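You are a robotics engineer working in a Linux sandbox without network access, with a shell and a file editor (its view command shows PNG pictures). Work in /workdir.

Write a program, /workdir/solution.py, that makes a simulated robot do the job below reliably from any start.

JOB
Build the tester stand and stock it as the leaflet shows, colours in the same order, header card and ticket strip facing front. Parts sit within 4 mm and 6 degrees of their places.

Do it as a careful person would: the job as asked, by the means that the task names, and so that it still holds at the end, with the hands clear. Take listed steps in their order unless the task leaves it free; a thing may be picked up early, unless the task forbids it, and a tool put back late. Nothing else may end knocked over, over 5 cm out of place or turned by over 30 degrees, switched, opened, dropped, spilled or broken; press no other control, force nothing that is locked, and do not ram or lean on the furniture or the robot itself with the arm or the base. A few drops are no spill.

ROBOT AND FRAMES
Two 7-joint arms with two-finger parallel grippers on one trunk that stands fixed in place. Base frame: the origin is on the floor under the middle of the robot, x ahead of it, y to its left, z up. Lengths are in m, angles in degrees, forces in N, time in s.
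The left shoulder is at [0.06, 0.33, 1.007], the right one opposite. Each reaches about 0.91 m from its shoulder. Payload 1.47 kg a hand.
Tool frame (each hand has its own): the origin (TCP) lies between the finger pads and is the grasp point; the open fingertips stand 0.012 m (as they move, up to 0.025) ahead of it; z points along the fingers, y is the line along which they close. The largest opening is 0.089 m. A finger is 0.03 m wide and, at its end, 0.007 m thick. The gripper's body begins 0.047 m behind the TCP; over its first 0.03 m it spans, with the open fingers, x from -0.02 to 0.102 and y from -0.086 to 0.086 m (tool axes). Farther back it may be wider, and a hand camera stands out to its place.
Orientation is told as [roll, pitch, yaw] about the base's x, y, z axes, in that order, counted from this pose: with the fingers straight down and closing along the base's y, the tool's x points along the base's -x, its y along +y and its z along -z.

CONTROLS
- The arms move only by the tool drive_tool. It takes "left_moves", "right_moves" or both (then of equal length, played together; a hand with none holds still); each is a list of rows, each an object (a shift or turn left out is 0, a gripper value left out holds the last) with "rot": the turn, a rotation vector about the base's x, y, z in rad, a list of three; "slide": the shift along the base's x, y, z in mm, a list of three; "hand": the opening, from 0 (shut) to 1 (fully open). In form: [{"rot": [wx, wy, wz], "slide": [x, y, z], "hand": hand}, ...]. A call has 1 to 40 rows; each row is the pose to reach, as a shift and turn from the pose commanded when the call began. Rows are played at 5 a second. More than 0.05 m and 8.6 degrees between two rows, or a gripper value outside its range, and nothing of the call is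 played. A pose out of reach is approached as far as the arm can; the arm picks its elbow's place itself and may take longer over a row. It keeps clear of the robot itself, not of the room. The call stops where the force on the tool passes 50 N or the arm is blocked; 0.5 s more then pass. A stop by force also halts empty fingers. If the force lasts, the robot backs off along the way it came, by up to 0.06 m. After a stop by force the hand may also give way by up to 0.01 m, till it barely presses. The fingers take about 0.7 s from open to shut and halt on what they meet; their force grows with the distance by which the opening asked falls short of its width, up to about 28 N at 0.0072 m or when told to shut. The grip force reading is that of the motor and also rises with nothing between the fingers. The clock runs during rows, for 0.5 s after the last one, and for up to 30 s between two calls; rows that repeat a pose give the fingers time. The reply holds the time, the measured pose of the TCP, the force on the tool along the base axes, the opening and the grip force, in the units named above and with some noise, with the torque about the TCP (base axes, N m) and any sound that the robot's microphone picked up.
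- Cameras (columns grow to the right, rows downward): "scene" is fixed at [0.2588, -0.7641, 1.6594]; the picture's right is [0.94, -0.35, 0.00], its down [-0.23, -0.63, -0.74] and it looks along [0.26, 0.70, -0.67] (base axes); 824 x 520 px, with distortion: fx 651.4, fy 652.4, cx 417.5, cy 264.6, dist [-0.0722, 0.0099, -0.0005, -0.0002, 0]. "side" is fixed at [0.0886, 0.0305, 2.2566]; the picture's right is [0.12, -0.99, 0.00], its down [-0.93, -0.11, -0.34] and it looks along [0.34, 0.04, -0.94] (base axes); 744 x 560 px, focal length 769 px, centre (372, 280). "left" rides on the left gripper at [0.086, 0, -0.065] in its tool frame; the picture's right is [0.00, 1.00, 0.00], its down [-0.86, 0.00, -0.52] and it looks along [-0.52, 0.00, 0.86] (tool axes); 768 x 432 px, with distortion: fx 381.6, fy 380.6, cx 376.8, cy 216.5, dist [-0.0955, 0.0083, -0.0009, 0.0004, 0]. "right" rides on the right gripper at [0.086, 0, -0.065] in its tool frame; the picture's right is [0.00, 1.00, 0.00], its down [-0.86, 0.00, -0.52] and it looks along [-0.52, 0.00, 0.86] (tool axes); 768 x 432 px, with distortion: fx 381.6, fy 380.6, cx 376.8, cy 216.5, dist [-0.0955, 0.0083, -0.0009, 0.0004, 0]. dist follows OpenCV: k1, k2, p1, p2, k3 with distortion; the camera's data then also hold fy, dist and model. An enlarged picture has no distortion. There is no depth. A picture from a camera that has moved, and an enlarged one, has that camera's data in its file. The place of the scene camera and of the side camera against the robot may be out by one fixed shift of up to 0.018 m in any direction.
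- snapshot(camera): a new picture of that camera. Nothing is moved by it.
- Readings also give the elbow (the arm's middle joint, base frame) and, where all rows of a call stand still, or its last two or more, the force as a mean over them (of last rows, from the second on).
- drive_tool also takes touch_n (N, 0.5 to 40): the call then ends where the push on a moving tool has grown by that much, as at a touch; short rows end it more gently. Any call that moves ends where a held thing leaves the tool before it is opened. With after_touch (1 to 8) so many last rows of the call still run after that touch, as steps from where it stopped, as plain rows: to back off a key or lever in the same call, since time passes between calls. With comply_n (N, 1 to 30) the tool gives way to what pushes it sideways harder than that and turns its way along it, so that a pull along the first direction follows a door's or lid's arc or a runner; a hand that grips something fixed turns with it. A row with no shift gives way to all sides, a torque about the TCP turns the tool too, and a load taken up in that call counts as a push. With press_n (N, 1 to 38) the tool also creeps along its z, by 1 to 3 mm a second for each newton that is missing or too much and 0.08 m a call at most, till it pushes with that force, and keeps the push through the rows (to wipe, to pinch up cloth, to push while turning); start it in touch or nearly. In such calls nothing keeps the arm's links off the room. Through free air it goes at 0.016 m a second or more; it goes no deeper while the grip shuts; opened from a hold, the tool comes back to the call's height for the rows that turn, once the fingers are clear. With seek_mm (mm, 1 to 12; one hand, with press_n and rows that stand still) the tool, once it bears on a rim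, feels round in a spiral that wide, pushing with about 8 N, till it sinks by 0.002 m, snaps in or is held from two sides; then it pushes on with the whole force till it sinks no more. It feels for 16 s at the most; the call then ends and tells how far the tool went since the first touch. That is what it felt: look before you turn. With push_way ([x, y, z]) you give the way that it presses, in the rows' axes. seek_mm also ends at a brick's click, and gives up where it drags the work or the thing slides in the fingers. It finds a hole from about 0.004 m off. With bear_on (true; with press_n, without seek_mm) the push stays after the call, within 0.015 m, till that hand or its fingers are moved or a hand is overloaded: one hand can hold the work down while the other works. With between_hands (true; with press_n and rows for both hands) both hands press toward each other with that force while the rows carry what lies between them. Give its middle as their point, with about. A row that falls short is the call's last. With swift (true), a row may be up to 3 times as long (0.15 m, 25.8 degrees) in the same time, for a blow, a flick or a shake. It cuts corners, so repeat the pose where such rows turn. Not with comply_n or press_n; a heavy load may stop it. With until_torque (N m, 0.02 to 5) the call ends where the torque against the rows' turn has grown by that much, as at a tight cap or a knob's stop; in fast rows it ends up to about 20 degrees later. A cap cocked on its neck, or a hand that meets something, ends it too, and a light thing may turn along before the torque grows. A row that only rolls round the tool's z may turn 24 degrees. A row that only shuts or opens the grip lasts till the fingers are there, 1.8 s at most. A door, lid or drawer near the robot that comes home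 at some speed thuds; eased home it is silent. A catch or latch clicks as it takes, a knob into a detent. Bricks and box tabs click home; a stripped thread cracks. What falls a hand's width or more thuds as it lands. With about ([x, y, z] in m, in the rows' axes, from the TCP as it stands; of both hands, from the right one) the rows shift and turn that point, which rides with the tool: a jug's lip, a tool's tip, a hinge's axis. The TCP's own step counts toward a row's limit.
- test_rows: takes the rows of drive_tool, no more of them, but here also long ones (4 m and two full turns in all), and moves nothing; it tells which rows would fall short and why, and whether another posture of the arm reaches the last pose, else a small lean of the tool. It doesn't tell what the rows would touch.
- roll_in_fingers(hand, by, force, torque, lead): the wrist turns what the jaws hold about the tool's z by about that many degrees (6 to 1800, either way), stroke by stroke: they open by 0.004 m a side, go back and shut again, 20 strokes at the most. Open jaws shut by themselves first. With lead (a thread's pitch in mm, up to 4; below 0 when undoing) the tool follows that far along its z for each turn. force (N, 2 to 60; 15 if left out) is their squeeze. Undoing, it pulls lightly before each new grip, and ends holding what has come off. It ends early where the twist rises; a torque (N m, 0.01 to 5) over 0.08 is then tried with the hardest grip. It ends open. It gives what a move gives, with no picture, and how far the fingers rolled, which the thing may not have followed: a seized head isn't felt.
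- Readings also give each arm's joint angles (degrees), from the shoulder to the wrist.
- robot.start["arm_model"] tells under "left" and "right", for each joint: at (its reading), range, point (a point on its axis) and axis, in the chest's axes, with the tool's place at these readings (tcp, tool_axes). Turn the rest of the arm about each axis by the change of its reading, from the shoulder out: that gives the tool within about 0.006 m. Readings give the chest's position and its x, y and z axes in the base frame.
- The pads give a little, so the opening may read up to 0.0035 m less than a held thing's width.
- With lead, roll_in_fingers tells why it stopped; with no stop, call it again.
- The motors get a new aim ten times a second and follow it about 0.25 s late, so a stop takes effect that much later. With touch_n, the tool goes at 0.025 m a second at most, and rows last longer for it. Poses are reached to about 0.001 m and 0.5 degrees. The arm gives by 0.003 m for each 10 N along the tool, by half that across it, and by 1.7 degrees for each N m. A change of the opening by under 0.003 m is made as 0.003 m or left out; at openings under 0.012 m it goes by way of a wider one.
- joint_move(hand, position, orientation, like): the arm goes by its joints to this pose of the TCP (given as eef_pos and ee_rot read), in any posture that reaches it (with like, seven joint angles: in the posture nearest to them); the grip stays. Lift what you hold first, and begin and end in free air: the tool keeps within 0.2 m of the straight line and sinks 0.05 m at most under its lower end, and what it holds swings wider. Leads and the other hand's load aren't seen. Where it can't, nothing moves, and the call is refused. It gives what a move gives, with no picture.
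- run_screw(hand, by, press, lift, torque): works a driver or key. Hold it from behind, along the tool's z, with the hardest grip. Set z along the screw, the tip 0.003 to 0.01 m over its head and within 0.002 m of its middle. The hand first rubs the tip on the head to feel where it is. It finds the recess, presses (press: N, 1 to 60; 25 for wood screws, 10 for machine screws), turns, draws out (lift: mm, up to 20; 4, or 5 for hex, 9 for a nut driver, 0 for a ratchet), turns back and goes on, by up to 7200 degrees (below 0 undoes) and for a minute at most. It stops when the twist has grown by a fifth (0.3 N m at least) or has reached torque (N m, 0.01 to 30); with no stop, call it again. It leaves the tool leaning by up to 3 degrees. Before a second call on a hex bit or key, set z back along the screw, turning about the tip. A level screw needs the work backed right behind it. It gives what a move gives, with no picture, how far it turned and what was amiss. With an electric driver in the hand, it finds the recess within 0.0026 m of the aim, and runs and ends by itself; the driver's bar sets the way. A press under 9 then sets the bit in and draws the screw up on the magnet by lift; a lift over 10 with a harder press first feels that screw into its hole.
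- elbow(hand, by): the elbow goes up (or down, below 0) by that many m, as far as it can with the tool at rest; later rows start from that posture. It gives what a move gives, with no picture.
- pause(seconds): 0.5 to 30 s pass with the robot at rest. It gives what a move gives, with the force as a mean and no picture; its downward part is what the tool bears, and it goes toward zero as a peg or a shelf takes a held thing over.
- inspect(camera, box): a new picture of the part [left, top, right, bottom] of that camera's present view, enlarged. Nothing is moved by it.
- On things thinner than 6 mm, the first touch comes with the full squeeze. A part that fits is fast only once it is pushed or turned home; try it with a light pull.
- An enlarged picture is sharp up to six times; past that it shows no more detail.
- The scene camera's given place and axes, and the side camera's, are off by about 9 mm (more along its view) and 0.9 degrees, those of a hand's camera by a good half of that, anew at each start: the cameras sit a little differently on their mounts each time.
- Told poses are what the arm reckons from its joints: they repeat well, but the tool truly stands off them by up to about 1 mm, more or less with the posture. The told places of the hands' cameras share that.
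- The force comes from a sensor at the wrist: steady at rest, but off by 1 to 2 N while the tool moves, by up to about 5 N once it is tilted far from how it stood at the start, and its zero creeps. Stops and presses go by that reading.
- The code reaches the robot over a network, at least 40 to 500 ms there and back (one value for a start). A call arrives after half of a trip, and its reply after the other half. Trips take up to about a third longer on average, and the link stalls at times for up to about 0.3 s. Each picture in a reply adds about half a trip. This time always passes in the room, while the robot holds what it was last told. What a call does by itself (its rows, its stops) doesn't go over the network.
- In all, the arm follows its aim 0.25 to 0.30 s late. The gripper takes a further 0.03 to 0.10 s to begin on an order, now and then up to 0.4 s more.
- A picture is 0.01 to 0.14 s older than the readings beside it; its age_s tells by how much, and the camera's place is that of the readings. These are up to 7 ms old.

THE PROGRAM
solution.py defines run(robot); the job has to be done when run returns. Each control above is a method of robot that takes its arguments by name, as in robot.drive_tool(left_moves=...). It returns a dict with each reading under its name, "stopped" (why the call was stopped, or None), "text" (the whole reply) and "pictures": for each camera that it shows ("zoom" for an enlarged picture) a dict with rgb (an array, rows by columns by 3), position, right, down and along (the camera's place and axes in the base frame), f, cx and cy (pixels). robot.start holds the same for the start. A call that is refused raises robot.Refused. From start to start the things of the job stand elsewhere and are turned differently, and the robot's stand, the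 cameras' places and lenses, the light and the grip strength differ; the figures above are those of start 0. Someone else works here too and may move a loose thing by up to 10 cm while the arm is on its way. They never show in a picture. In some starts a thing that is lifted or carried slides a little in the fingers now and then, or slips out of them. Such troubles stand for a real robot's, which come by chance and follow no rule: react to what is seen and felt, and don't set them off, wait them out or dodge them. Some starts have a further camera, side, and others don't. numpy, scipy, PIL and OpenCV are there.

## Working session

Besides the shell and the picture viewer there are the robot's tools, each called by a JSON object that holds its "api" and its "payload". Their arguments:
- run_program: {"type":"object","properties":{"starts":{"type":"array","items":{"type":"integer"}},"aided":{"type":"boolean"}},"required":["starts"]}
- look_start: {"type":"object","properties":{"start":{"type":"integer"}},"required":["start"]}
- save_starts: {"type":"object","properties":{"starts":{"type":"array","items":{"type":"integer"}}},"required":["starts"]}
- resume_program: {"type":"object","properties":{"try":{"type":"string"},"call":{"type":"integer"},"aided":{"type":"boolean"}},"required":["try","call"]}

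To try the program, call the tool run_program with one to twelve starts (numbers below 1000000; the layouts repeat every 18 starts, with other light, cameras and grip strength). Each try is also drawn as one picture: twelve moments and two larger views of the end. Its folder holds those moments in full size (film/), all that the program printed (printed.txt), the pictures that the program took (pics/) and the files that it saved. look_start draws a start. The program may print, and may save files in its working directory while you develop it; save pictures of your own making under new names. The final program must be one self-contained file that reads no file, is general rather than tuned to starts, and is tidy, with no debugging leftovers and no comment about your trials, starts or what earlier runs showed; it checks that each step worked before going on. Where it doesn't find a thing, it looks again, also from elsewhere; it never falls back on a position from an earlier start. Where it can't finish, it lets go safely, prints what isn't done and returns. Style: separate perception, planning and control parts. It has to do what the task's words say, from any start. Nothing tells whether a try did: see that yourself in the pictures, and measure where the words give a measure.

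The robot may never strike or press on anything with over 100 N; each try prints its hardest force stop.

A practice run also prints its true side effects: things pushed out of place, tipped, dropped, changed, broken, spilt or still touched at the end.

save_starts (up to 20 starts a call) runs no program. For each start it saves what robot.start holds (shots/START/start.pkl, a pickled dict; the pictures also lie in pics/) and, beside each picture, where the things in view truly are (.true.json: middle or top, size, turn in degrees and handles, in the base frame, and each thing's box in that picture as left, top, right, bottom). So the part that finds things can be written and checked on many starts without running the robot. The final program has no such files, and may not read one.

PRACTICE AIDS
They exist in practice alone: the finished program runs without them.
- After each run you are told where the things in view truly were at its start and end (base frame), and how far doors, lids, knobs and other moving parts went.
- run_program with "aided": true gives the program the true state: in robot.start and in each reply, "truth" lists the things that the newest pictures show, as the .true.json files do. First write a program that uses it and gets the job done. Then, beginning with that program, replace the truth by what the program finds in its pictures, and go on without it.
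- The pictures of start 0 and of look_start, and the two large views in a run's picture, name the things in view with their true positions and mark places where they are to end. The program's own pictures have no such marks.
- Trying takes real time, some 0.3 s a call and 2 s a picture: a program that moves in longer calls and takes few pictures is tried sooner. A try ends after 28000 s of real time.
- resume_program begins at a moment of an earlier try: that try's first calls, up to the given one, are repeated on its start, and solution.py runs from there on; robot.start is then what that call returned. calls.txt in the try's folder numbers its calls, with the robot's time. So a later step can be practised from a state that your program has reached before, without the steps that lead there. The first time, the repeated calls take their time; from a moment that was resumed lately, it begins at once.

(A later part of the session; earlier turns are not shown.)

View /workdir/view/m1.png

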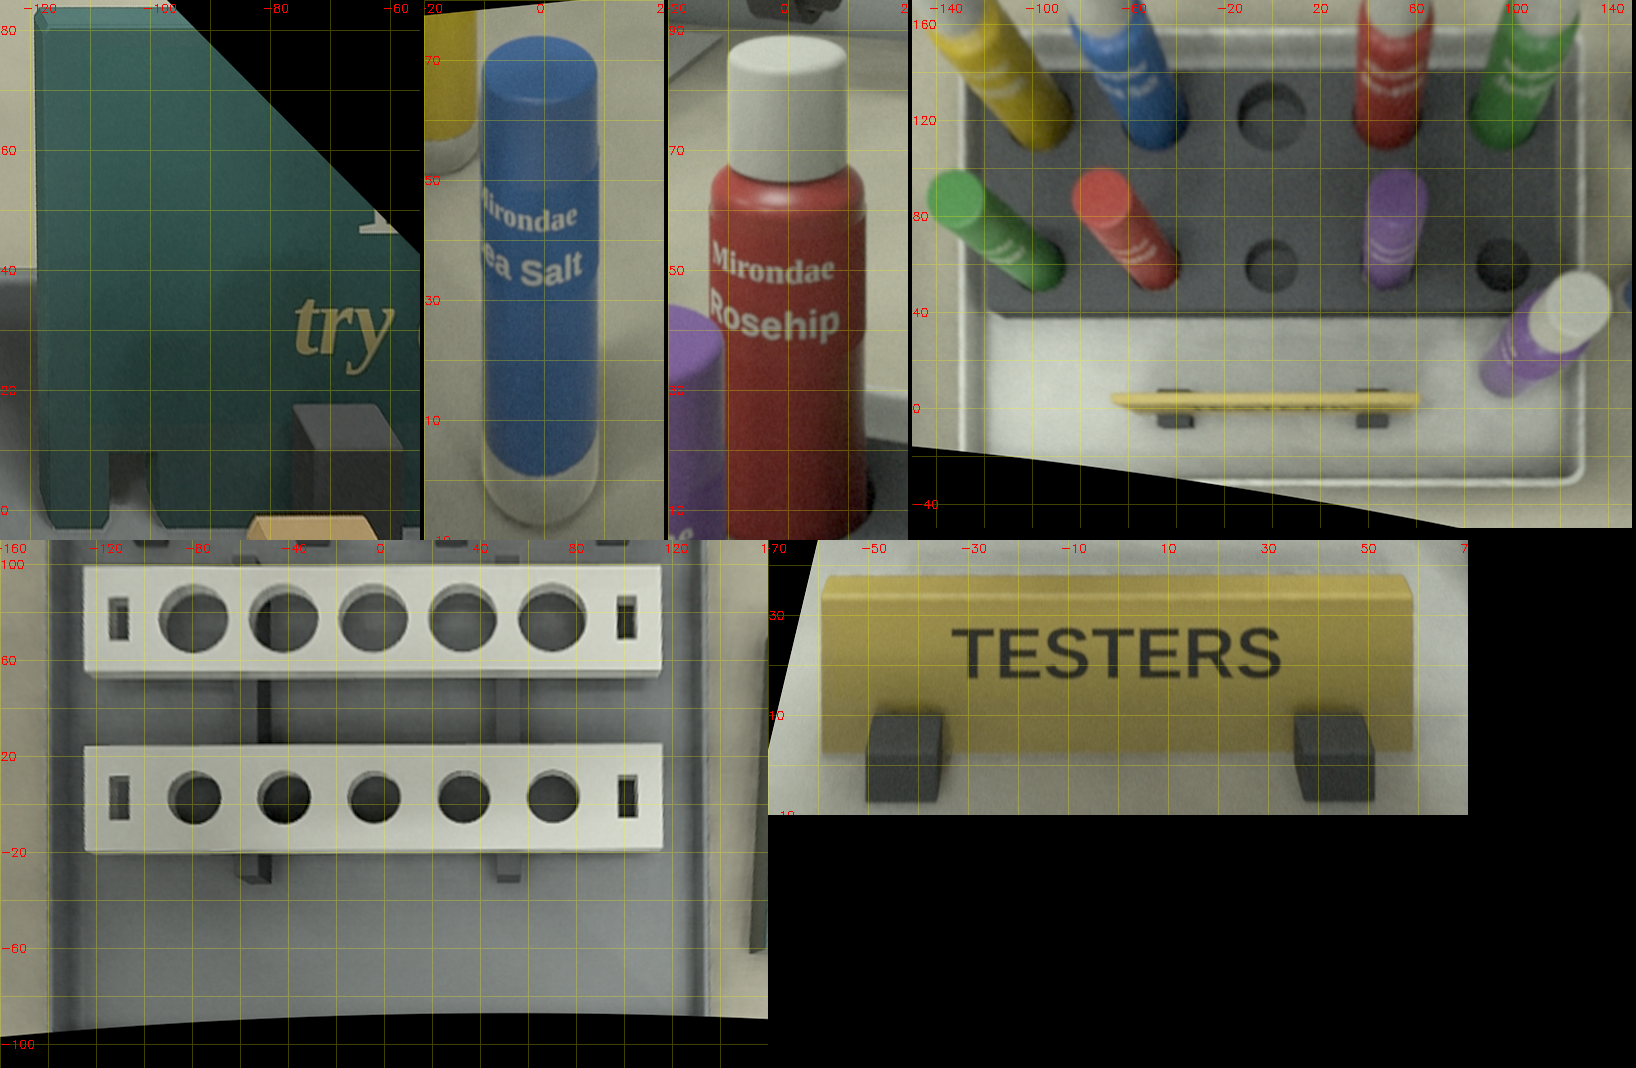

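```bash
cd /workdir && ls -la . src runs && cat src/00_head.py src/10_geometry.py src/20_shapes.py src/25_parts.py
```

```text
.:
total 120
drwxr-xr-x  9 agent agent  4096 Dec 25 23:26 .
drwxr-xr-x 22 root  root   4096 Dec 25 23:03 ..
drwxr-xr-x  2 agent agent  4096 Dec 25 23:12 __pycache__
-rwxr-xr-x  1 agent agent   314 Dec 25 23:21 build.sh
-rw-r--r--  1 agent agent  2258 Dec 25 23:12 dev.py
-rw-r--r--  1 agent agent   664 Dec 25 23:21 devhook.py
-rw-r--r--  1 agent agent  1221 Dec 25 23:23 exp.py
-rw-r--r--  1 agent agent  1898 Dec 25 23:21 lib.py
-rw-r--r--  1 agent agent  2587 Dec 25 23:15 meas.py
-rw-r--r--  1 agent agent   797 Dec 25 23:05 montage.py
-rw-r--r--  1 agent agent   278 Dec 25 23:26 mount13L.pkl
-rw-r--r--  1 agent agent   278 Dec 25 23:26 mount13R.pkl
drwxr-xr-x  2 agent agent  4096 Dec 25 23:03 pics
-rw-r--r--  1 agent agent  1250 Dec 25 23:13 rect.py
drwxr-xr-x  8 agent agent  4096 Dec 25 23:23 runs
drwxr-xr-x 20 agent agent  4096 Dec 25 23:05 shots
-rw-r--r--  1 agent agent 26732 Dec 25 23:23 solution.py
drwxr-xr-x  2 agent agent  4096 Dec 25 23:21 src
drwxr-xr-x  3 agent agent  4096 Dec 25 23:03 start0
-rw-r--r--  1 agent agent  1620 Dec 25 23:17 t1.py
-rw-r--r--  1 agent agent  1045 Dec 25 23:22 t2.py
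-rw-r--r--  1 agent agent  1123 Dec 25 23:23 t3.py
-rw-r--r--  1 agent agent  1856 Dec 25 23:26 t4.py
drwxr-xr-x  2 agent agent  4096 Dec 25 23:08 view

runs:
total 32
drwxr-xr-x 8 agent agent 4096 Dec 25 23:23 .
drwxr-xr-x 9 agent agent 4096 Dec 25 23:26 ..
drwxr-xr-x 4 agent agent 4096 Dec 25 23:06 002_start0
drwxr-xr-x 4 agent agent 4096 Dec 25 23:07 003_start0
drwxr-xr-x 4 agent agent 4096 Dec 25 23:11 004_start13
drwxr-xr-x 4 agent agent 4096 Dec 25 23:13 005_start13
drwxr-xr-x 4 agent agent 4096 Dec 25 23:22 006_start13
drwxr-xr-x 4 agent agent 4096 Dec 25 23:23 007_start13

src:
total 52
drwxr-xr-x 2 agent agent 4096 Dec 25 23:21 .
drwxr-xr-x 9 agent agent 4096 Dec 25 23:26 ..
-rw-r--r-- 1 agent agent  138 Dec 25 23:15 00_head.py
-rw-r--r-- 1 agent agent 1773 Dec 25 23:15 10_geometry.py
-rw-r--r-- 1 agent agent 5989 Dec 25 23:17 20_shapes.py
-rw-r--r-- 1 agent agent 1021 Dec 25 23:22 25_parts.py
-rw-r--r-- 1 agent agent 9188 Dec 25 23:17 30_vision.py
-rw-r--r-- 1 agent agent 2502 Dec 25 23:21 40_planning.py
-rw-r--r-- 1 agent agent 4236 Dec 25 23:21 50_control.py
import itertools

import cv2
import numpy as np
from scipy.ndimage import gaussian_filter1d
from scipy.spatial.transform import Rotation

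# ======================================================================================
# Geometry (all lengths in mm, poses as 4 x 4 matrices)
# ======================================================================================

X, Y, Z = np.eye(3)


def unit(v):
    v = np.asarray(v, float)
    return v / np.maximum(np.linalg.norm(v, axis=-1, keepdims=True), 1e-12)


def frame(rotation=np.eye(3), origin=(0, 0, 0)):
    pose = np.eye(4)
    pose[:3, :3], pose[:3, 3] = rotation, origin
    return pose


def shift(x=0.0, y=0.0, z=0.0):
    return frame(origin=(x, y, z))


def turn(axis, degrees):
    return frame(Rotation.from_rotvec(np.radians(degrees) * unit(axis)).as_matrix())


def flat(x, y, z, yaw):
    """An upright pose at this place."""
    return shift(x, y, z) @ turn(Z, yaw)


def inverse(pose):
    back = pose[:3, :3].T
    return frame(back, -back @ pose[:3, 3])


def carry(pose, points):
    return np.asarray(points, float) @ pose[:3, :3].T + pose[:3, 3]


def twisted(pose, slide, rotvec, centre):
    """The pose after a turn about a point and a shift, both given in base axes."""
    rotation = Rotation.from_rotvec(rotvec).as_matrix()
    return frame(rotation, centre - rotation @ centre + slide) @ pose


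def rotvec_between(start, goal):
    return Rotation.from_matrix(goal[:3, :3] @ start[:3, :3].T).as_rotvec()


def angle_between(start, goal):
    return np.degrees(np.linalg.norm(rotvec_between(start, goal)))


def distance(a, b):
    return np.linalg.norm(a[:3, 3] - b[:3, 3])


def yaw_of(pose):
    return np.degrees(np.arctan2(pose[1, 0], pose[0, 0]))


def tilt_of(pose):
    return np.degrees(np.arccos(np.clip(pose[2, 2], -1, 1)))


def wrap(degrees, period=360.0):
    return (degrees + period / 2) % period - period / 2
# ======================================================================================
# Shapes: what the parts and the gripper look like
# ======================================================================================

# A cue is a mix of log R, G, B that is higher on a part than beside it.
CUES = {
    "bright": (0.33, 0.34, 0.33), "dark": (-0.33, -0.34, -0.33), "teal": (-1.0, 0.4, 0.45),
    "wood": (1.0, -0.3, -0.7), "red": (1.0, -0.6, -0.4), "yellow": (0.5, 0.4, -0.9),
    "green": (-0.5, 1.0, -0.5), "blue": (-0.9, 0.0, 0.9), "purple": (0.3, -1.0, 0.7),
}


class Shape:
    """Convex solids (for hiding and clearance) and the edges by which a camera finds them."""

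    SPACING = 2.0

    def __init__(self):
        self.solids = []
        self.corners = np.zeros((0, 3))
        self.edges = np.zeros((0, 6, 3))
        self.barrels = []

    def box(self, low, high, pose=np.eye(4)):
        normals = np.vstack([np.eye(3), -np.eye(3)]) @ pose[:3, :3].T
        self.solids.append((normals, np.r_[high, np.negative(low)] + normals @ pose[:3, 3]))
        corners = list(itertools.product(*zip(low, high)))
        self.corners = np.vstack([self.corners, carry(pose, corners)])

    def cylinder(self, radius, low, high, cue):
        angles = np.radians(np.arange(0, 360, 30))
        around = np.stack([np.cos(angles), np.sin(angles), 0 * angles], 1)
        self.solids.append((np.vstack([around, Z, -Z]), np.r_[[radius] * 12, high, -low]))
        self.corners = np.vstack([self.corners, around * radius + low * Z, around * radius + high * Z])
        self.barrels.append((radius, low, high, cue))

    def _add(self, points, tangent, face, wall, cue, rim):
        """An edge lies between a face and a wall. A rim counts whenever its face is seen (and is
        the wall's height); other edges count only where they are part of the outline."""
        fields = np.broadcast_arrays(points, tangent, face, wall, np.array(CUES[cue]), np.full(3, rim))
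        self.edges = np.concatenate([self.edges, np.stack(fields, 1)])

    def line(self, a, b, face, wall, cue, rim=0.0):
        a, b = np.array(a, float), np.array(b, float)
        length = np.linalg.norm(b - a)
        count = max(2, int(length / self.SPACING))
        inset = min(1.5, length / 3)
        steps = np.linspace(inset, length - inset, count)[:, None]
        self._add(a + steps * unit(b - a), unit(b - a), face, wall, cue, rim)

    def loop(self, points, face, cue, rim=0.0):
        """The edges round a face, which lies to the left of them when seen from outside."""
        for a, b in zip(points, np.roll(points, -1, 0)):
            self.line(a, b, face, unit(np.cross(np.subtract(b, a), face)), cue, rim)

    def opening(self, xs, ys, z, cue, depth):
        self.loop([(xs[0], ys[0], z), (xs[0], ys[1], z), (xs[1], ys[1], z), (xs[1], ys[0], z)], Z, cue, depth)

    def circle(self, centre, radius, face, cue, rim=0.0, hole=False):
        angles = np.linspace(0, 2 * np.pi, int(2 * np.pi * radius / 1.5), endpoint=False)
        out = np.stack([np.cos(angles), np.sin(angles), 0 * angles], 1)
        self._add(centre + radius * out, np.cross(Z, out), face, -out if hole else out, cue, rim)

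    def prism(self, outline, through, cue):
        """All outline edges of a polygon that is drawn out along a vector."""
        outline, through = np.array(outline, float), np.array(through, float)
        self.loop(outline + through, unit(through), cue)
        self.loop(outline[::-1], -unit(through), cue)
        walls = unit(np.cross(np.roll(outline, -1, 0) - outline, through))
        for corner, before, after in zip(outline, np.roll(walls, 1, 0), walls):
            if np.cross(before, after) @ through > 0:
                self.line(corner, corner + through, before, after, cue)

    def block(self, length, depth, height, cue):
        x, y = length / 2, depth / 2
        self.box((-x, -y, 0), (x, y, height))
        self.prism([(-x, -y, 0), (x, -y, 0), (x, y, 0), (-x, y, 0)], height * Z, cue)

    def edges_seen_from(self, eye):
        """The edges, with the outlines of the round parts as they appear from this point."""
        found = [self.edges]
        for radius, low, high, cue in self.barrels:
            away = np.hypot(eye[0], eye[1])
            if away < radius + 4:
                continue
            heights = np.arange(low + 1.5, high - 1, self.SPACING)[:, None]
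            for sign in (-1, 1):
                angle = np.arctan2(eye[1], eye[0]) + sign * np.arccos(radius / away)
                out = np.array([np.cos(angle), np.sin(angle), 0])
                lean = 0.3 * np.cross(Z, out)
                fields = (radius * out + heights * Z, Z, out + lean, out - lean, np.array(CUES[cue]), np.zeros(3))
                found.append(np.stack(np.broadcast_arrays(*fields), 1))
        return np.concatenate(found)

    def gap_to(self, points):
        """How far these points are outside the shape (a low estimate; below 0 inside)."""
        return np.min([(points @ normals.T - limits).max(-1) for normals, limits in self.solids], 0)

    def hides(self, eye, points, margin):
        hidden = np.zeros(len(points), bool)
        for normals, limits in self.solids:
            room = limits + margin - normals @ eye
            rate = (points - eye) @ normals.T
            at = room / np.where(np.abs(rate) < 1e-9, 1e-9, rate)
            enter = np.where(rate < 0, at, 0).max(1)
            leave = np.where(rate >= 0, at, 1).min(1)
            hidden |= enter < np.minimum(leave, 1)
        return hidden


class Body:
    """A shape at a pose."""

    def __init__(self, name, shape, pose):
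        self.name, self.shape, self.pose = name, shape, pose

    def at(self, pose):
        return Body(self.name, self.shape, pose)

    def corners(self):
        return carry(self.pose, self.shape.corners)

    def middle(self):
        corners = self.shape.corners
        return carry(self.pose, (corners.min(0) + corners.max(0)) / 2)


def plinth_shape():
    shape = Shape()
    shape.block(240, 140, 18, "teal")
    for x in (-102, 102):
        shape.opening((x - 3.6, x + 3.6), (-50.6, 62.6), 18, "bright", 12)
    shape.opening((-60.8, 60.8), (-62.7, -57.3), 18, "bright", 12)
    shape.opening((-90.8, 90.8), (4.2, 39.8), 18, "bright", 4)
    return shape


def gripper_shape(opening):
    shape = Shape()
    tip = fingertip_reach(opening)
    half = opening / 2
    for sign in (-1, 1):
        side = turn(Z, 90 - 90 * sign)
        shape.box((-15.5, half, tip - 8), (15.5, half + 7, tip), side)
        shape.box((-15.5, half, tip - 41), (15.5, half + 13, tip - 8), side)
        shape.box((-14, min(half + 2, 30), -50), (14, half + 19, tip - 41), side)
        shape.box((-8, half + 10, -90), (8, np.interp(opening, (0, 22, 44, 89), (53, 64, 73, 87)), tip - 54), side)
    shape.box((-26, -54, -160), (26, 54, -47))
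    return shape


def fingertip_reach(opening):
    return np.interp(opening, (0, 22, 44, 66, 89), (24.5, 25, 23.3, 19.3, 12))
```

```bash
cd /workdir && cat src/30_vision.py src/40_planning.py src/50_control.py; cat build.sh devhook.py lib.py
```

```text
# ======================================================================================
# Perception: pictures, edges and the fitting of poses
# ======================================================================================

class View:
    """A picture with its lens and the pose of its camera (axes: right, down, along)."""

    def __init__(self, picture, correction=np.eye(4)):
        axes = np.stack([picture["right"], picture["down"], picture["along"]], 1)
        self.told = frame(Rotation.from_matrix(axes).as_matrix(), 1000 * np.asarray(picture["position"]))
        self.pose = self.told @ correction
        self.rgb = np.asarray(picture["rgb"])[..., :3].astype(np.float32)
        self.size = np.array(self.rgb.shape[1::-1])
        self.focal = np.array([picture["f"], picture.get("fy") or picture["f"]])
        self.centre = np.array([picture["cx"], picture["cy"]]) - 0.5
        self.dist = np.zeros(5) if picture.get("dist") is None else np.asarray(picture["dist"], float)
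        self.blockers = []
        self.masks = {}

    @property
    def eye(self):
        return self.pose[:3, 3]

    def project(self, points):
        """Pixels of base-frame points; far outside the picture for those out of the lens's field."""
        local = (np.asarray(points, float) - self.eye) @ self.pose[:3, :3]
        depth = np.maximum(local[..., 2], 1e-3)
        x, y = local[..., 0] / depth, local[..., 1] / depth
        k1, k2, p1, p2, k3 = self.dist
        r2 = np.minimum(x * x + y * y, 2.6)
        gain = 1 + r2 * (k1 + r2 * (k2 + r2 * k3))
        bent = np.stack([x * gain + 2 * p1 * x * y + p2 * (r2 + 2 * x * x),
                         y * gain + 2 * p2 * x * y + p1 * (r2 + 2 * y * y)], -1)
        return np.clip(bent * self.focal + self.centre, -9000, 9000)

    def rays(self, pixels):
        lens = np.array([[self.focal[0], 0, self.centre[0]], [0, self.focal[1], self.centre[1]], [0, 0, 1]])
        ideal = cv2.undistortPoints(np.asarray(pixels, float).reshape(-1, 1, 2), lens, self.dist)[:, 0]
        return np.c_[ideal, np.ones(len(ideal))] @ self.pose[:3, :3].T

    def on_level(self, pixels, z):
        """Where the sight lines of these pixels meet the level z."""
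        rays = self.rays(pixels)
        return self.eye + rays * ((z - self.eye[2]) / np.minimum(rays[:, 2:], -1e-3))

    def within(self, pixels, border=0):
        return ((pixels >= border) & (pixels <= self.size - 1 - border)).all(-1)

    def unhidden(self, points, bodies, margin=1.5):
        seen = np.ones(len(points), bool)
        for body in bodies:
            back = inverse(body.pose)
            seen &= ~body.shape.hides(carry(back, self.eye), carry(back, points), margin)
        return seen


def sample(image, pixels):
    """Bilinear values of an image at an array of pixels (rows x columns x 2)."""
    parts = [cv2.remap(image, part.astype(np.float32), None, cv2.INTER_LINEAR, borderMode=cv2.BORDER_REPLICATE)
             for part in np.array_split(pixels, len(pixels) // 30000 + 1)]
    return np.concatenate(parts)


def visible_edges(view, body, others):
    """The body's edge points that this view shows: (points, outward normals in the picture, cues)."""
    eye = carry(inverse(body.pose), view.eye)
    point, tangent, face, wall, cue, rim = body.shape.edges_seen_from(eye).transpose(1, 0, 2)
    sight = unit(eye - point)
    facing, walling = (sight * face).sum(1), (sight * wall).sum(1)
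    is_rim = rim[:, 0] > 0
    keep = np.where(is_rim, facing > 0.1, facing * walling < 0)
    rotation = body.pose[:3, :3]
    world = carry(body.pose, point)
    pixels = view.project(world)
    along = unit(view.project(world + 0.1 * tangent @ rotation.T) - pixels)
    normal = along[:, ::-1] * (1, -1)
    outward = np.where(is_rim[:, None], wall, face + wall)
    normal *= np.sign(((view.project(world + 0.1 * outward @ rotation.T) - pixels) * normal).sum(1))[:, None]
    wall_width = ((view.project(world - rim * face @ rotation.T) - pixels) * normal).sum(1)
    keep &= ~(is_rim & (walling > 0) & (wall_width > 0.6) & (wall_width < 2.5))
    keep &= view.within(pixels, 4) & (np.abs((sight * tangent).sum(1)) < 0.97)
    keep[keep] = view.unhidden(world[keep], [body], -0.7)
    keep[keep] = view.unhidden(world[keep], [b for b in others + view.blockers if b.name != body.name])
    return world[keep], normal[keep], cue[keep]


def find_edges(view, points, normals, cues, reach):
    """How many pixels along its normal each edge point is seen from where it is expected
    (NaN where no edge with the right cue lies within reach)."""
    steps = np.arange(-reach - 4, reach + 4.1, 0.5)
    lines = view.project(points)[:, None] + steps[None, :, None] * normals[:, None]
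    across = normals[:, None, ::-1] * (1, -1)
    profiles = sum(sample(view.rgb, lines + side * across) for side in (-1, 0, 1)) / 3
    level = (np.log(profiles + 8) * cues[:, None]).sum(2)
    drop = -gaussian_filter1d(level, 2.2, axis=1, order=1) * 5.5
    peak = (drop >= np.roll(drop, 1, 1)) & (drop > np.roll(drop, -1, 1)) & (drop > 0.09) & (np.abs(steps) <= reach)
    merit = np.where(peak, np.sqrt(np.abs(drop)) / (1 + (steps / reach) ** 2), 0)
    best, rows = merit.argmax(1), np.arange(len(points))
    best = np.clip(best, 6, len(steps) - 7)

    # The cue picks the edge; its exact place is the steepest change of the plain colours.
    change = unit(profiles[rows, best + 3] - profiles[rows, best - 3])
    slope = gaussian_filter1d((profiles * change[:, None]).sum(2), 1.6, axis=1, order=1)
    near = best[:, None] + np.arange(-3, 4)
    top = near[rows, slope[rows[:, None], near].argmax(1)]
    before, here, after = (slope[rows, top + k] for k in (-1, 0, 1))
    fraction = np.clip(0.5 * (before - after) / np.minimum(before - 2 * here + after, -1e-6), -1, 1)
    return np.where(merit.max(1) > 0, steps[top] + 0.5 * fraction, np.nan)


class Freedom:
    """Bodies or views that a fit may move together, and by about how much (mm and degrees,
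    along and about the axes of the anchor; without one, of each thing's own pose)."""

    def __init__(self, things, slide=(0, 0, 0), rotate=(0, 0, 0), anchor=None):
        self.things, self.anchor = list(things), anchor
        self.spread = np.r_[np.broadcast_to(slide, 3), np.radians(np.broadcast_to(rotate, 3))]
        self.moved = np.zeros(6)

    def axes_of(self, thing):
        return thing.pose if self.anchor is None else self.anchor

    def columns(self, thing, points, gradient):
        axes = self.axes_of(thing)
        lever = np.cross(points - axes[:3, 3], gradient)
        return np.c_[gradient @ axes[:3, :3], lever @ axes[:3, :3]] * self.spread

    def move(self, step):
        self.moved += step
        step = step * self.spread
        for thing in self.things:
            axes = self.axes_of(thing)
            thing.pose = twisted(thing.pose, axes[:3, :3] @ step[:3], axes[:3, :3] @ step[3:], axes[:3, 3])


def fit(views, bodies, freedoms, others=(), reaches=(8, 5, 3, 2)):
    """Move the free things till the bodies' edges lie on those in the pictures.
    Returns for each body's name the share of its visible edge points that match, and their number."""
    everything = list(bodies) + list(others)
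    count = 6 * len(freedoms)
    for reach in reaches:
        matches = []
        for view, body in itertools.product(views, bodies):
            points, normals, cues = visible_edges(view, body, everything)
            if len(points):
                offsets = find_edges(view, points, normals, cues, reach)
                place = (view.project(points) * normals).sum(1) + offsets
                matches.append((view, body, carry(inverse(body.pose), points), normals, place))
        for scale in np.array([0.6, 0.3, 0.2, 0.2]) * reach:
            matrix, pull = np.eye(count), -np.concatenate([f.moved for f in freedoms])
            for view, body, local, normals, place in matches:
                points = carry(body.pose, local)
                here = (view.project(points) * normals).sum(1)
                gradient = np.stack([(view.project(points + 0.01 * a) * normals).sum(1) - here for a in (X, Y, Z)], 1)
                rows = np.zeros((len(points), count))
                for k, freedom in enumerate(freedoms):
                    for thing, sign in ((body, 100), (view, -100)):
                        if thing in freedom.things:
                            rows[:, 6 * k:6 * k + 6] += freedom.columns(thing, points, sign * gradient)
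                error = np.nan_to_num(place - here, nan=1e3)
                weight = 1 / (1 + (error / scale) ** 2) ** 2
                matrix += rows.T @ (rows * weight[:, None])
                pull += rows.T @ (weight * error)
            for freedom, step in zip(freedoms, np.linalg.solve(matrix, pull).reshape(-1, 6)):
                freedom.move(step)
    agreeing = {body.name: [] for body in bodies}
    for view, body, local, normals, place in matches:
        error = place - (view.project(carry(body.pose, local)) * normals).sum(1)
        agreeing[body.name].extend(np.abs(error) < 1.0)
    return {name: (float(np.mean(hits)) if hits else 0.0, len(hits)) for name, hits in agreeing.items()}


# ======================================================================================
# Planning: reach, paths and grasps
# ======================================================================================

FINGERS_DOWN = np.diag([-1.0, 1.0, -1.0])
FULL_OPENING = 88.8


def tool_pose(place, yaw, pitch=0.0, roll=0.0):
    """Fingers down, turned by yaw; pitch swings the fingertips away from the camera's side."""
    return flat(*place, yaw) @ turn(Y, -pitch) @ turn(X, roll) @ frame(FINGERS_DOWN)


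def swing_and_yaw(pose):
    """The tool's orientation as a yaw followed by a tilt (a rotation vector)."""
    up = -pose[:3, 2]
    swing = unit(np.cross(Z, up)) * np.arccos(np.clip(up[2], -1, 1))
    return swing, yaw_of(Rotation.from_rotvec(-swing).as_matrix() @ pose[:3, :3] @ FINGERS_DOWN)


def bearing(shoulder, place):
    return np.degrees(np.arctan2(place[1] - shoulder[1], place[0] - shoulder[0]))


def winding(shoulder, pose):
    """About the angle of the arm's last joint at this pose."""
    return wrap(swing_and_yaw(pose)[1] - bearing(shoulder, pose[:3, 3] - 247 * pose[:3, 2]) - 180)


def stretch(shoulder, pose):
    """Distance from the shoulder to the wrist's centre at this pose; the arm is straight at 649."""
    to_flange = pose[:3, 3] - 247 * pose[:3, 2] - shoulder
    along = to_flange @ pose[:3, 2]
    return np.hypot(along, np.linalg.norm(to_flange - along * pose[:3, 2]) - 76)


def path(shoulder, start, goal, wound, step):
    """Poses a row apart from start to goal, turning the way that keeps the wrist off its stop.
    Also returns how far the wrist is then wound."""
    (swing, yaw), (goal_swing, goal_yaw) = swing_and_yaw(start), swing_and_yaw(goal)
    goal_wound = winding(shoulder, goal)
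    if abs(wound + wrap(goal_wound - wound)) < 190:
        goal_wound = wound + wrap(goal_wound - wound)
    sweep = bearing(shoulder, goal[:3, 3]) - bearing(shoulder, start[:3, 3]) + goal_wound - wound
    sweep += wrap(goal_yaw - yaw - sweep)
    turning = abs(sweep) + np.degrees(np.linalg.norm(goal_swing - swing))
    count = int(max(1, np.ceil(distance(start, goal) / step), np.ceil(turning / 8.0)))
    poses = []
    for share in np.arange(1, count + 1) / count:
        tilt = Rotation.from_rotvec(swing + share * (goal_swing - swing)).as_matrix()
        rotation = tilt @ turn(Z, yaw + share * sweep)[:3, :3] @ FINGERS_DOWN
        poses.append(frame(rotation, start[:3, 3] + share * (goal[:3, 3] - start[:3, 3])))
    return poses, goal_wound


# ======================================================================================
# Control: the arms, the grippers and their cameras
# ======================================================================================

class Trouble(Exception):
    """A step did not work."""


class Arm:
    """One arm: its readings, the pose last commanded (aim) and its camera."""

    def __init__(self, rig, side):
        self.rig, self.side = rig, side
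        self.shoulder = np.array([60.0, 330.0 if side == "left" else -330.0, 1007.0])
        self.aim = self.pose
        self.mount = np.eye(4)
        self.synced = 1

    def reading(self, name):
        return self.rig.readings[f"{self.side}_{name}"]

    @property
    def pose(self):
        rotation = Rotation.from_euler("xyz", self.reading("ee_rot"), degrees=True).as_matrix()
        return frame(rotation @ FINGERS_DOWN, 1000 * np.array(self.reading("eef_pos")))

    @property
    def opening(self):
        return 1000 * self.reading("width")

    @property
    def force(self):
        return np.array(self.reading("wrist_force"), float)

    def body(self):
        return Body(self.side + " hand", gripper_shape(self.opening), self.pose)

    def winding(self):
        """How far the wrist is wound, with the sign that its last joint shows near the stop."""
        wound = winding(self.shoulder, self.aim)
        joint = self.reading("joint angles")[6] * (1 if self.side == "left" else -1)
        return joint + wrap(wound - joint)

    def row(self, pose, opening=None):
        row = {"slide": (pose[:3, 3] - self.aim[:3, 3]).tolist(), "rot": rotvec_between(self.aim, pose).tolist()}
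        if opening is not None:
            row["hand"] = float(np.clip(opening / FULL_OPENING, 0, 1))
        return row

    def play(self, poses, opening=None, **options):
        """Run through these poses, one a row. Returns why it stopped early, or None."""
        poses = list(poses)
        while poses:
            count = 1
            while count < min(len(poses), 40) and angle_between(self.aim, poses[count]) < 170:
                count += 1
            batch, poses = poses[:count], poses[count:]
            reply = self.rig.call("drive_tool", **{self.side + "_moves": [self.row(p, opening) for p in batch]}, **options)
            if reply["stopped"] or distance(self.pose, batch[-1]) > 4 or angle_between(self.pose, batch[-1]) > 3:
                self.aim, self.synced = self.pose, 1
                return reply["stopped"] or "fell short"
            self.aim = batch[-1]
        return None

    def move(self, *goals, opening=None, step=40.0, settle=1):
        """Go through free air, in straight lines, to each of the goals."""
        poses, start, wound = [], self.aim, self.winding()
        for goal in goals:
            leg, wound = path(self.shoulder, start, goal, wound, step)
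            poses, start = poses + leg, goal
        stopped = self.play(poses + [start] * settle, opening)
        if stopped:
            raise Trouble(f"the {self.side} arm was stopped: {stopped}")

    def grip(self, opening):
        self.rig.call("drive_tool", **{self.side + "_moves": [self.row(self.aim, opening)]})

    def look(self, box=None):
        """A picture of the hand's camera, or an enlarged part of its view."""
        if box is None:
            picture = self.rig.call("snapshot", camera=self.side)["pictures"][self.side]
        else:
            picture = self.rig.call("inspect", camera=self.side, box=[int(edge) for edge in box])["pictures"]["zoom"]
        view = View(picture, self.mount)
        view.blockers = [arm.body() for arm in self.rig.arms]
        return view


class Rig:
    """The robot with its latest readings."""

    def __init__(self, robot):
        self.robot, self.readings = robot, robot.start
        self.arms = self.left, self.right = Arm(self, "left"), Arm(self, "right")

    def call(self, control, **arguments):
        try:
            reply = getattr(self.robot, control)(**arguments)
        except self.robot.Refused as refusal:
            raise Trouble(f"{control} was refused: {refusal}") from refusal
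        if "left_eef_pos" in reply:
            self.readings = reply
        return reply


#!/bin/bash
# build.sh            -> final solution.py ; build.sh exp.py -> development build with that file appended
cd /workdir
if [ -z "$1" ]; then cat src/*.py > solution.py; else cat src/*.py devhook.py "$@" > solution.py; fi
python3 -c "import ast;ast.parse(open('solution.py').read())" && wc -l solution.py
# appended to development builds only
import pickle as _pk, os as _os, time as _tm
_LOG=open('log.txt','w')
def log(*a): print(*a,file=_LOG,flush=True)
np.set_printoptions(precision=2,suppress=True,linewidth=170)
def keep(name,obj): _pk.dump(obj,open(name+'.pkl','wb'))
_call=Rig.call; _count=[0]
def _logged(self,control,**kw):
    r=_call(self,control,**kw); _count[0]+=1
    if r.get('pictures'):
        keep(f'c{_count[0]:04d}',dict(pictures=r['pictures'],readings={k:v for k,v in self.readings.items() if k not in('pictures','text','arm_model')},mount={a.side:a.mount for a in self.arms},aim={a.side:a.aim for a in self.arms}))
    return r
Rig.call=_logged
"""offline: exec the source parts"""
import glob,pickle,sys,os
for _f in sorted(glob.glob('/workdir/src/*.py')):
    exec(compile(open(_f).read(),_f,'exec'))
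np.set_printoptions(precision=2,suppress=True,linewidth=160)
def overlay(view,bodies,others=(),s=2,reach=3,gain=1.3,box=None):
    im=(255*(view.rgb[...,::-1]/255)**(1/gain)).astype(np.uint8)
    im=cv2.resize(im,None,fx=s,fy=s,interpolation=cv2.INTER_CUBIC)
    for b in bodies:
        P,n,c=visible_edges(view,b,list(bodies)+list(others))
        if not len(P): continue
        off=find_edges(view,P,n,c,reach); uv=(view.project(P)+.5)*s-.5
        for q,o in zip(uv,off):
            col=(255,0,255) if np.isnan(o) else (0,255,0) if abs(o)<.5 else (0,255,255) if abs(o)<1 else (0,0,255)
            cv2.circle(im,(int(q[0]*16),int(q[1]*16)),14,col,-1,cv2.LINE_AA,4)
    if box: im=im[int(box[1]*s):int(box[3]*s),int(box[0]*s):int(box[2]*s)]
    return im
from montage import montage
def load(run,n):
    d=pickle.load(open(glob.glob(f'/workdir/runs/{run:03d}_*/c{n:04d}.pkl')[0],'rb')); return d
def toolof(rd,side): return frame(Rotation.from_euler('xyz',rd[side+'_ee_rot'],degrees=True).as_matrix()@FINGERS_DOWN,1000*np.array(rd[side+'_eef_pos']))
def loadview(run,n,side=None,mount=None):
    d=load(run,n); name,pic=next(iter(d['pictures'].items())); rd=d['readings']
    if side is None: side=min(('left','right'),key=lambda s:np.linalg.norm(np.array(rd[s+'_eef_pos'])-pic['position']))
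    v=View(pic,(d['mount'][side] if mount is None else mount) if name in('left','right','zoom') else np.eye(4)); v.side=side; v.data=d; v.tool=toolof(rd,side)
    v.blockers=[Body(s+' hand',gripper_shape(1000*rd[s+'_width']),toolof(rd,s)) for s in('left','right')]
    return v
def calls(run): return sorted(int(f[-8:-4]) for f in glob.glob(f'/workdir/runs/{run:03d}_*/c[0-9]*.pkl'))
def bgr(v): return v.rgb[...,::-1].astype(np.uint8).copy()
```

View /workdir/start0/pics/000_scene.png

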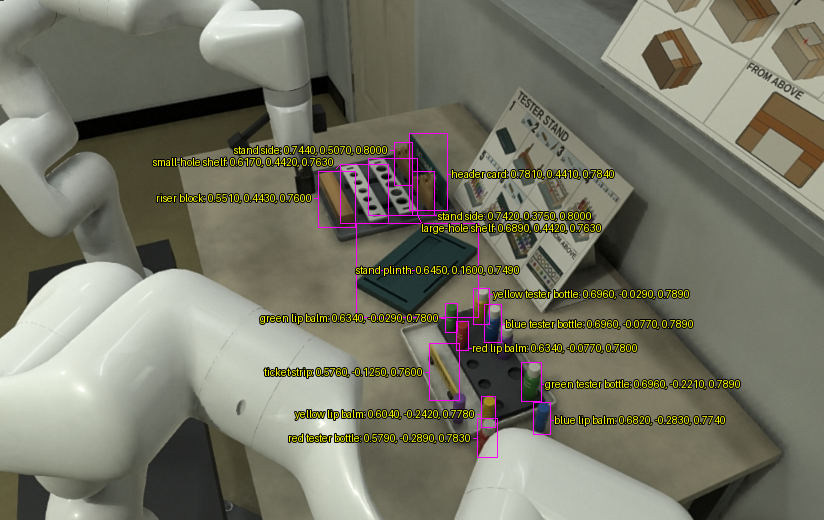

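View /workdir/start0/pics/000_side.png

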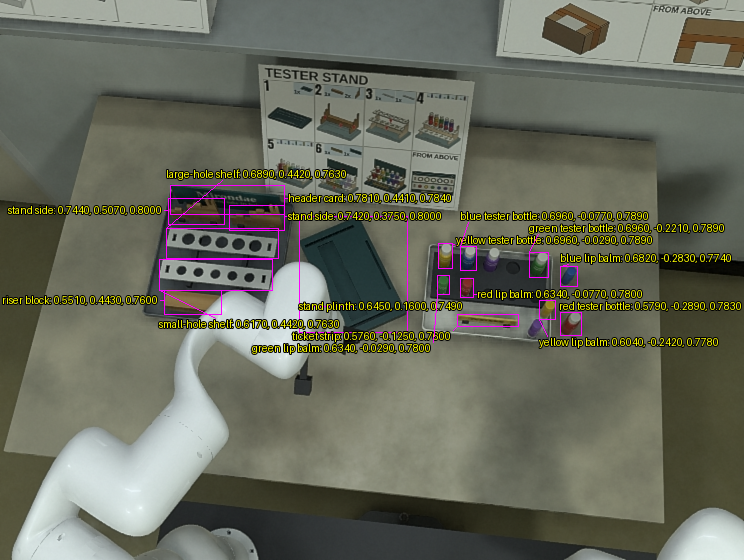

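```bash
cd /workdir && cat exp.py montage.py rect.py; ls view; ls shots/0 shots/0/pics; cat shots/0/pics/*scene*.true.json | head -60
```

```text
def run(robot):
    rig=Rig(robot); L,R=rig.arms
    def zoom(arm,v,c,h):
        P=np.array(list(itertools.product(*[(a-b,a+b) for a,b in zip(c,h)]))); uv=v.project(P)
        arm.look([*np.maximum(uv.min(0)-8,0),*np.minimum(uv.max(0)+8,v.size)]); log('zoom',_count[0],c)
    def look(arm,p,*a):
        try: arm.move(tool_pose(p,*a),settle=2)
        except Trouble as e: log(e,stretch(arm.shoulder,tool_pose(p,*a)),rig.readings['text'][-300:])
        v=arm.look(); log('look',_count[0],arm.side,p,a,arm.reading('joint angles')); return v
    R.move(tool_pose((400,-400,1020),-90))
    look(L,(600,400,960),0,0)
    pass
    v=look(L,(725,440,930),300,5,10); zoom(L,v,(755,515,755),(25,25,15))
    v=look(L,(690,560,900),300,5,15); zoom(L,v,(765,540,760),(20,30,20))
    L.move(tool_pose((400,400,1020),90))
    for p,a in [((560,100,950),(0,0)),((560,100,930),(-270,0,15)),((500,140,930),(-180,-15)),((560,140,930),(-90,-15)),((580,140,900),(0,20))]: look(R,p,*a)
    v=look(R,(560,-130,900),-10,20); zoom(R,v,(576,-125,760),(3,62,17)); zoom(R,v,(650,-55,790),(20,40,45))
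    v=look(R,(600,-250,880),-10,30); zoom(R,v,(625,-284,774),(12,12,36)); zoom(R,v,(696,-221,789),(14,14,45))
    v=look(R,(620,-170,950),-10,0)
import sys, cv2, numpy as np
def montage(files, out, cols, scale=1.0, labels=None):
    ims=[cv2.imread(f) if isinstance(f,str) else f for f in files]
    ims=[i for i in ims if i is not None]
    ims=[cv2.resize(i,None,fx=scale,fy=scale,interpolation=cv2.INTER_AREA if scale<1 else cv2.INTER_CUBIC) for i in ims]
    h=max(i.shape[0] for i in ims); w=max(i.shape[1] for i in ims)
    rows=(len(ims)+cols-1)//cols
    M=np.zeros((rows*h,cols*w,3),np.uint8)
    for k,i in enumerate(ims):
        r,c=divmod(k,cols); M[r*h:r*h+i.shape[0],c*w:c*w+i.shape[1]]=i
        if labels: cv2.putText(M,str(labels[k]),(c*w+5,r*h+20),0,0.6,(0,255,255),2)
    cv2.imwrite(out,M)
if __name__=='__main__':
    montage(sys.argv[4:],sys.argv[1],int(sys.argv[2]),float(sys.argv[3]),[f[-28:] for f in sys.argv[4:]])
import numpy as np, cv2, pickle
from dev import project, RR
def rectify(cam,O,U,V,ur,vr,s=4,grid=10,gain=1.0):
    """plane O+u*U+v*V (u,v in mm), s px/mm; v up"""
    u=np.arange(ur[0],ur[1],1/s)+0.5/s; v=np.arange(vr[1],vr[0],-1/s)-0.5/s
    uu,vv=np.meshgrid(u,v); P=np.array(O)+uu[...,None]*np.array(U)/1000+vv[...,None]*np.array(V)/1000
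    q=(project(cam,P)-0.5).astype(np.float32)
    im=cv2.remap(cam['rgb'][...,::-1].copy(),q[...,0],q[...,1],cv2.INTER_CUBIC)
    im=np.clip(255*(im/255.)**(1/gain),0,255).astype(np.uint8)
    if grid:
        ov=im.copy()
        for a in range(int(np.ceil(ur[0]/grid))*grid,int(ur[1])+1,grid):
            x=int(round((a-ur[0])*s)); cv2.line(ov,(x,0),(x,im.shape[0]),(0,255,255),1)
        for a in range(int(np.ceil(vr[0]/grid))*grid,int(vr[1])+1,grid):
            y=int(round((vr[1]-a)*s)); cv2.line(ov,(0,y),(im.shape[1],y),(0,255,255),1)
        im=cv2.addWeighted(im,0.75,ov,0.25,0)
        for a in range(int(np.ceil(ur[0]/grid))*grid,int(ur[1])+1,grid*2):
            cv2.putText(im,str(a),(int((a-ur[0])*s)-8,12),0,0.4,(0,0,255),1)
        for a in range(int(np.ceil(vr[0]/grid))*grid,int(vr[1])+1,grid*2):
            cv2.putText(im,str(a),(0,int((vr[1]-a)*s)+4),0,0.4,(0,0,255),1)
    return im
m1.png
m2.png
m3.png
shots/0:
pics
start.pkl

shots/0/pics:
000_left.json
000_left.png
000_left.true.json
000_right.json
000_right.png
000_right.true.json
000_scene.json
000_scene.png
000_scene.true.json
000_side.json
000_side.png
000_side.true.json
{"time_s": 0.0, "things": [{"name": "stand plinth", "centre": [0.645, 0.16, 0.749], "size": [0.24, 0.14, 0.018], "yaw": 31.0, "tilt": 0, "foot_top_z": [0.74, 0.758], "box": [356, 223, 478, 317]}, {"name": "stand side", "centre": [0.744, 0.507, 0.8], "size": [0.112, 0.006, 0.112], "yaw": -91.0, "tilt": 0, "foot_top_z": [0.744, 0.856], "box": [394, 142, 412, 185]}, {"name": "stand side", "centre": [0.742, 0.375, 0.8], "size": [0.112, 0.006, 0.112], "yaw": -91.0, "tilt": 0, "foot_top_z": [0.744, 0.856], "box": [412, 171, 434, 215]}, {"name": "riser block", "centre": [0.551, 0.443, 0.76], "size": [0.18, 0.034, 0.033], "yaw": -91.0, "tilt":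 0, "foot_top_z": [0.744, 0.777], "box": [318, 171, 355, 227]}, {"name": "small-hole shelf", "centre": [0.617, 0.442, 0.763], "size": [0.232, 0.042, 0.006], "yaw": -91.0, "tilt": 0, "foot_top_z": [0.76, 0.766], "box": [340, 164, 388, 223]}, {"name": "large-hole shelf", "centre": [0.689, 0.442, 0.763], "size": [0.232, 0.042, 0.006], "yaw": -91.0, "tilt": 0, "foot_top_z": [0.76, 0.766], "box": [368, 158, 417, 215]}, {"name": "header card", "centre": [0.781, 0.441, 0.784], "size": [0.232, 0.004, 0.08], "yaw": -91.0, "tilt": 2, "foot_top_z": [0.744, 0.824], "box": [409, 133, 447, 210]}, {"name": "ticket strip", "centre": [0.576, -0.125, 0.76], "size": [0.12, 0.004, 0.032], "yaw": -90.0, "tilt": 0, "foot_top_z": [0.744, 0.776], "box": [429, 343, 459, 400]}, {"name": "red tester bottle", "centre": [0.579, -0.289, 0.783], "size": [0.026, 0.026, 0.086], "yaw": -32.0, "tilt": 0, "foot_top_z": [0.74, 0.826], "box": [477, 418, 497, 457]}, {"name": "red lip balm", "centre": [0.634, -0.077, 0.78], "size": [0.02, 0.02, 0.068], "yaw": -90.0, "tilt": 0, "foot_top_z": [0.746, 0.814], "box": [456, 321, 468, 350]}, {"name": "yellow tester bottle", "centre": [0.696, -0.029, 0.789], "size": [0.026, 0.026, 0.086], "yaw": -90.0, "tilt": 0, "foot_top_z": [0.746, 0.832], "box": [473, 288, 489, 324]}, {"name": "yellow lip balm", "centre": [0.604, -0.242, 0.778], "size": [0.02, 0.02, 0.068], "yaw": 13.0, "tilt": 0, "foot_top_z": [0.744, 0.812], "box": [481, 396, 495, 427]}, {"name": "green tester bottle", "centre": [0.696, -0.221, 0.789], "size": [0.026, 0.026, 0.086], "yaw": -90.0, "tilt": 0, "foot_top_z": [0.746, 0.832], "box": [521, 362, 541, 401]}, {"name": "green lip balm", "centre": [0.634, -0.029, 0.78], "size": [0.02, 0.02, 0.068], "yaw": -90.0, "tilt": 0, "foot_top_z": [0.746, 0.814], "box":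 [445, 303, 457, 332]}, {"name": "blue tester bottle", "centre": [0.696, -0.077, 0.789], "size": [0.026, 0.026, 0.086], "yaw": -90.0, "tilt": 0, "foot_top_z": [0.746, 0.832], "box": [484, 304, 501, 342]}, {"name": "blue lip balm", "centre": [0.682, -0.283, 0.774], "size": [0.02, 0.02, 0.068], "yaw": 51.0, "tilt": 0, "foot_top_z": [0.74, 0.808], "box": [533, 402, 550, 434]}]}
```

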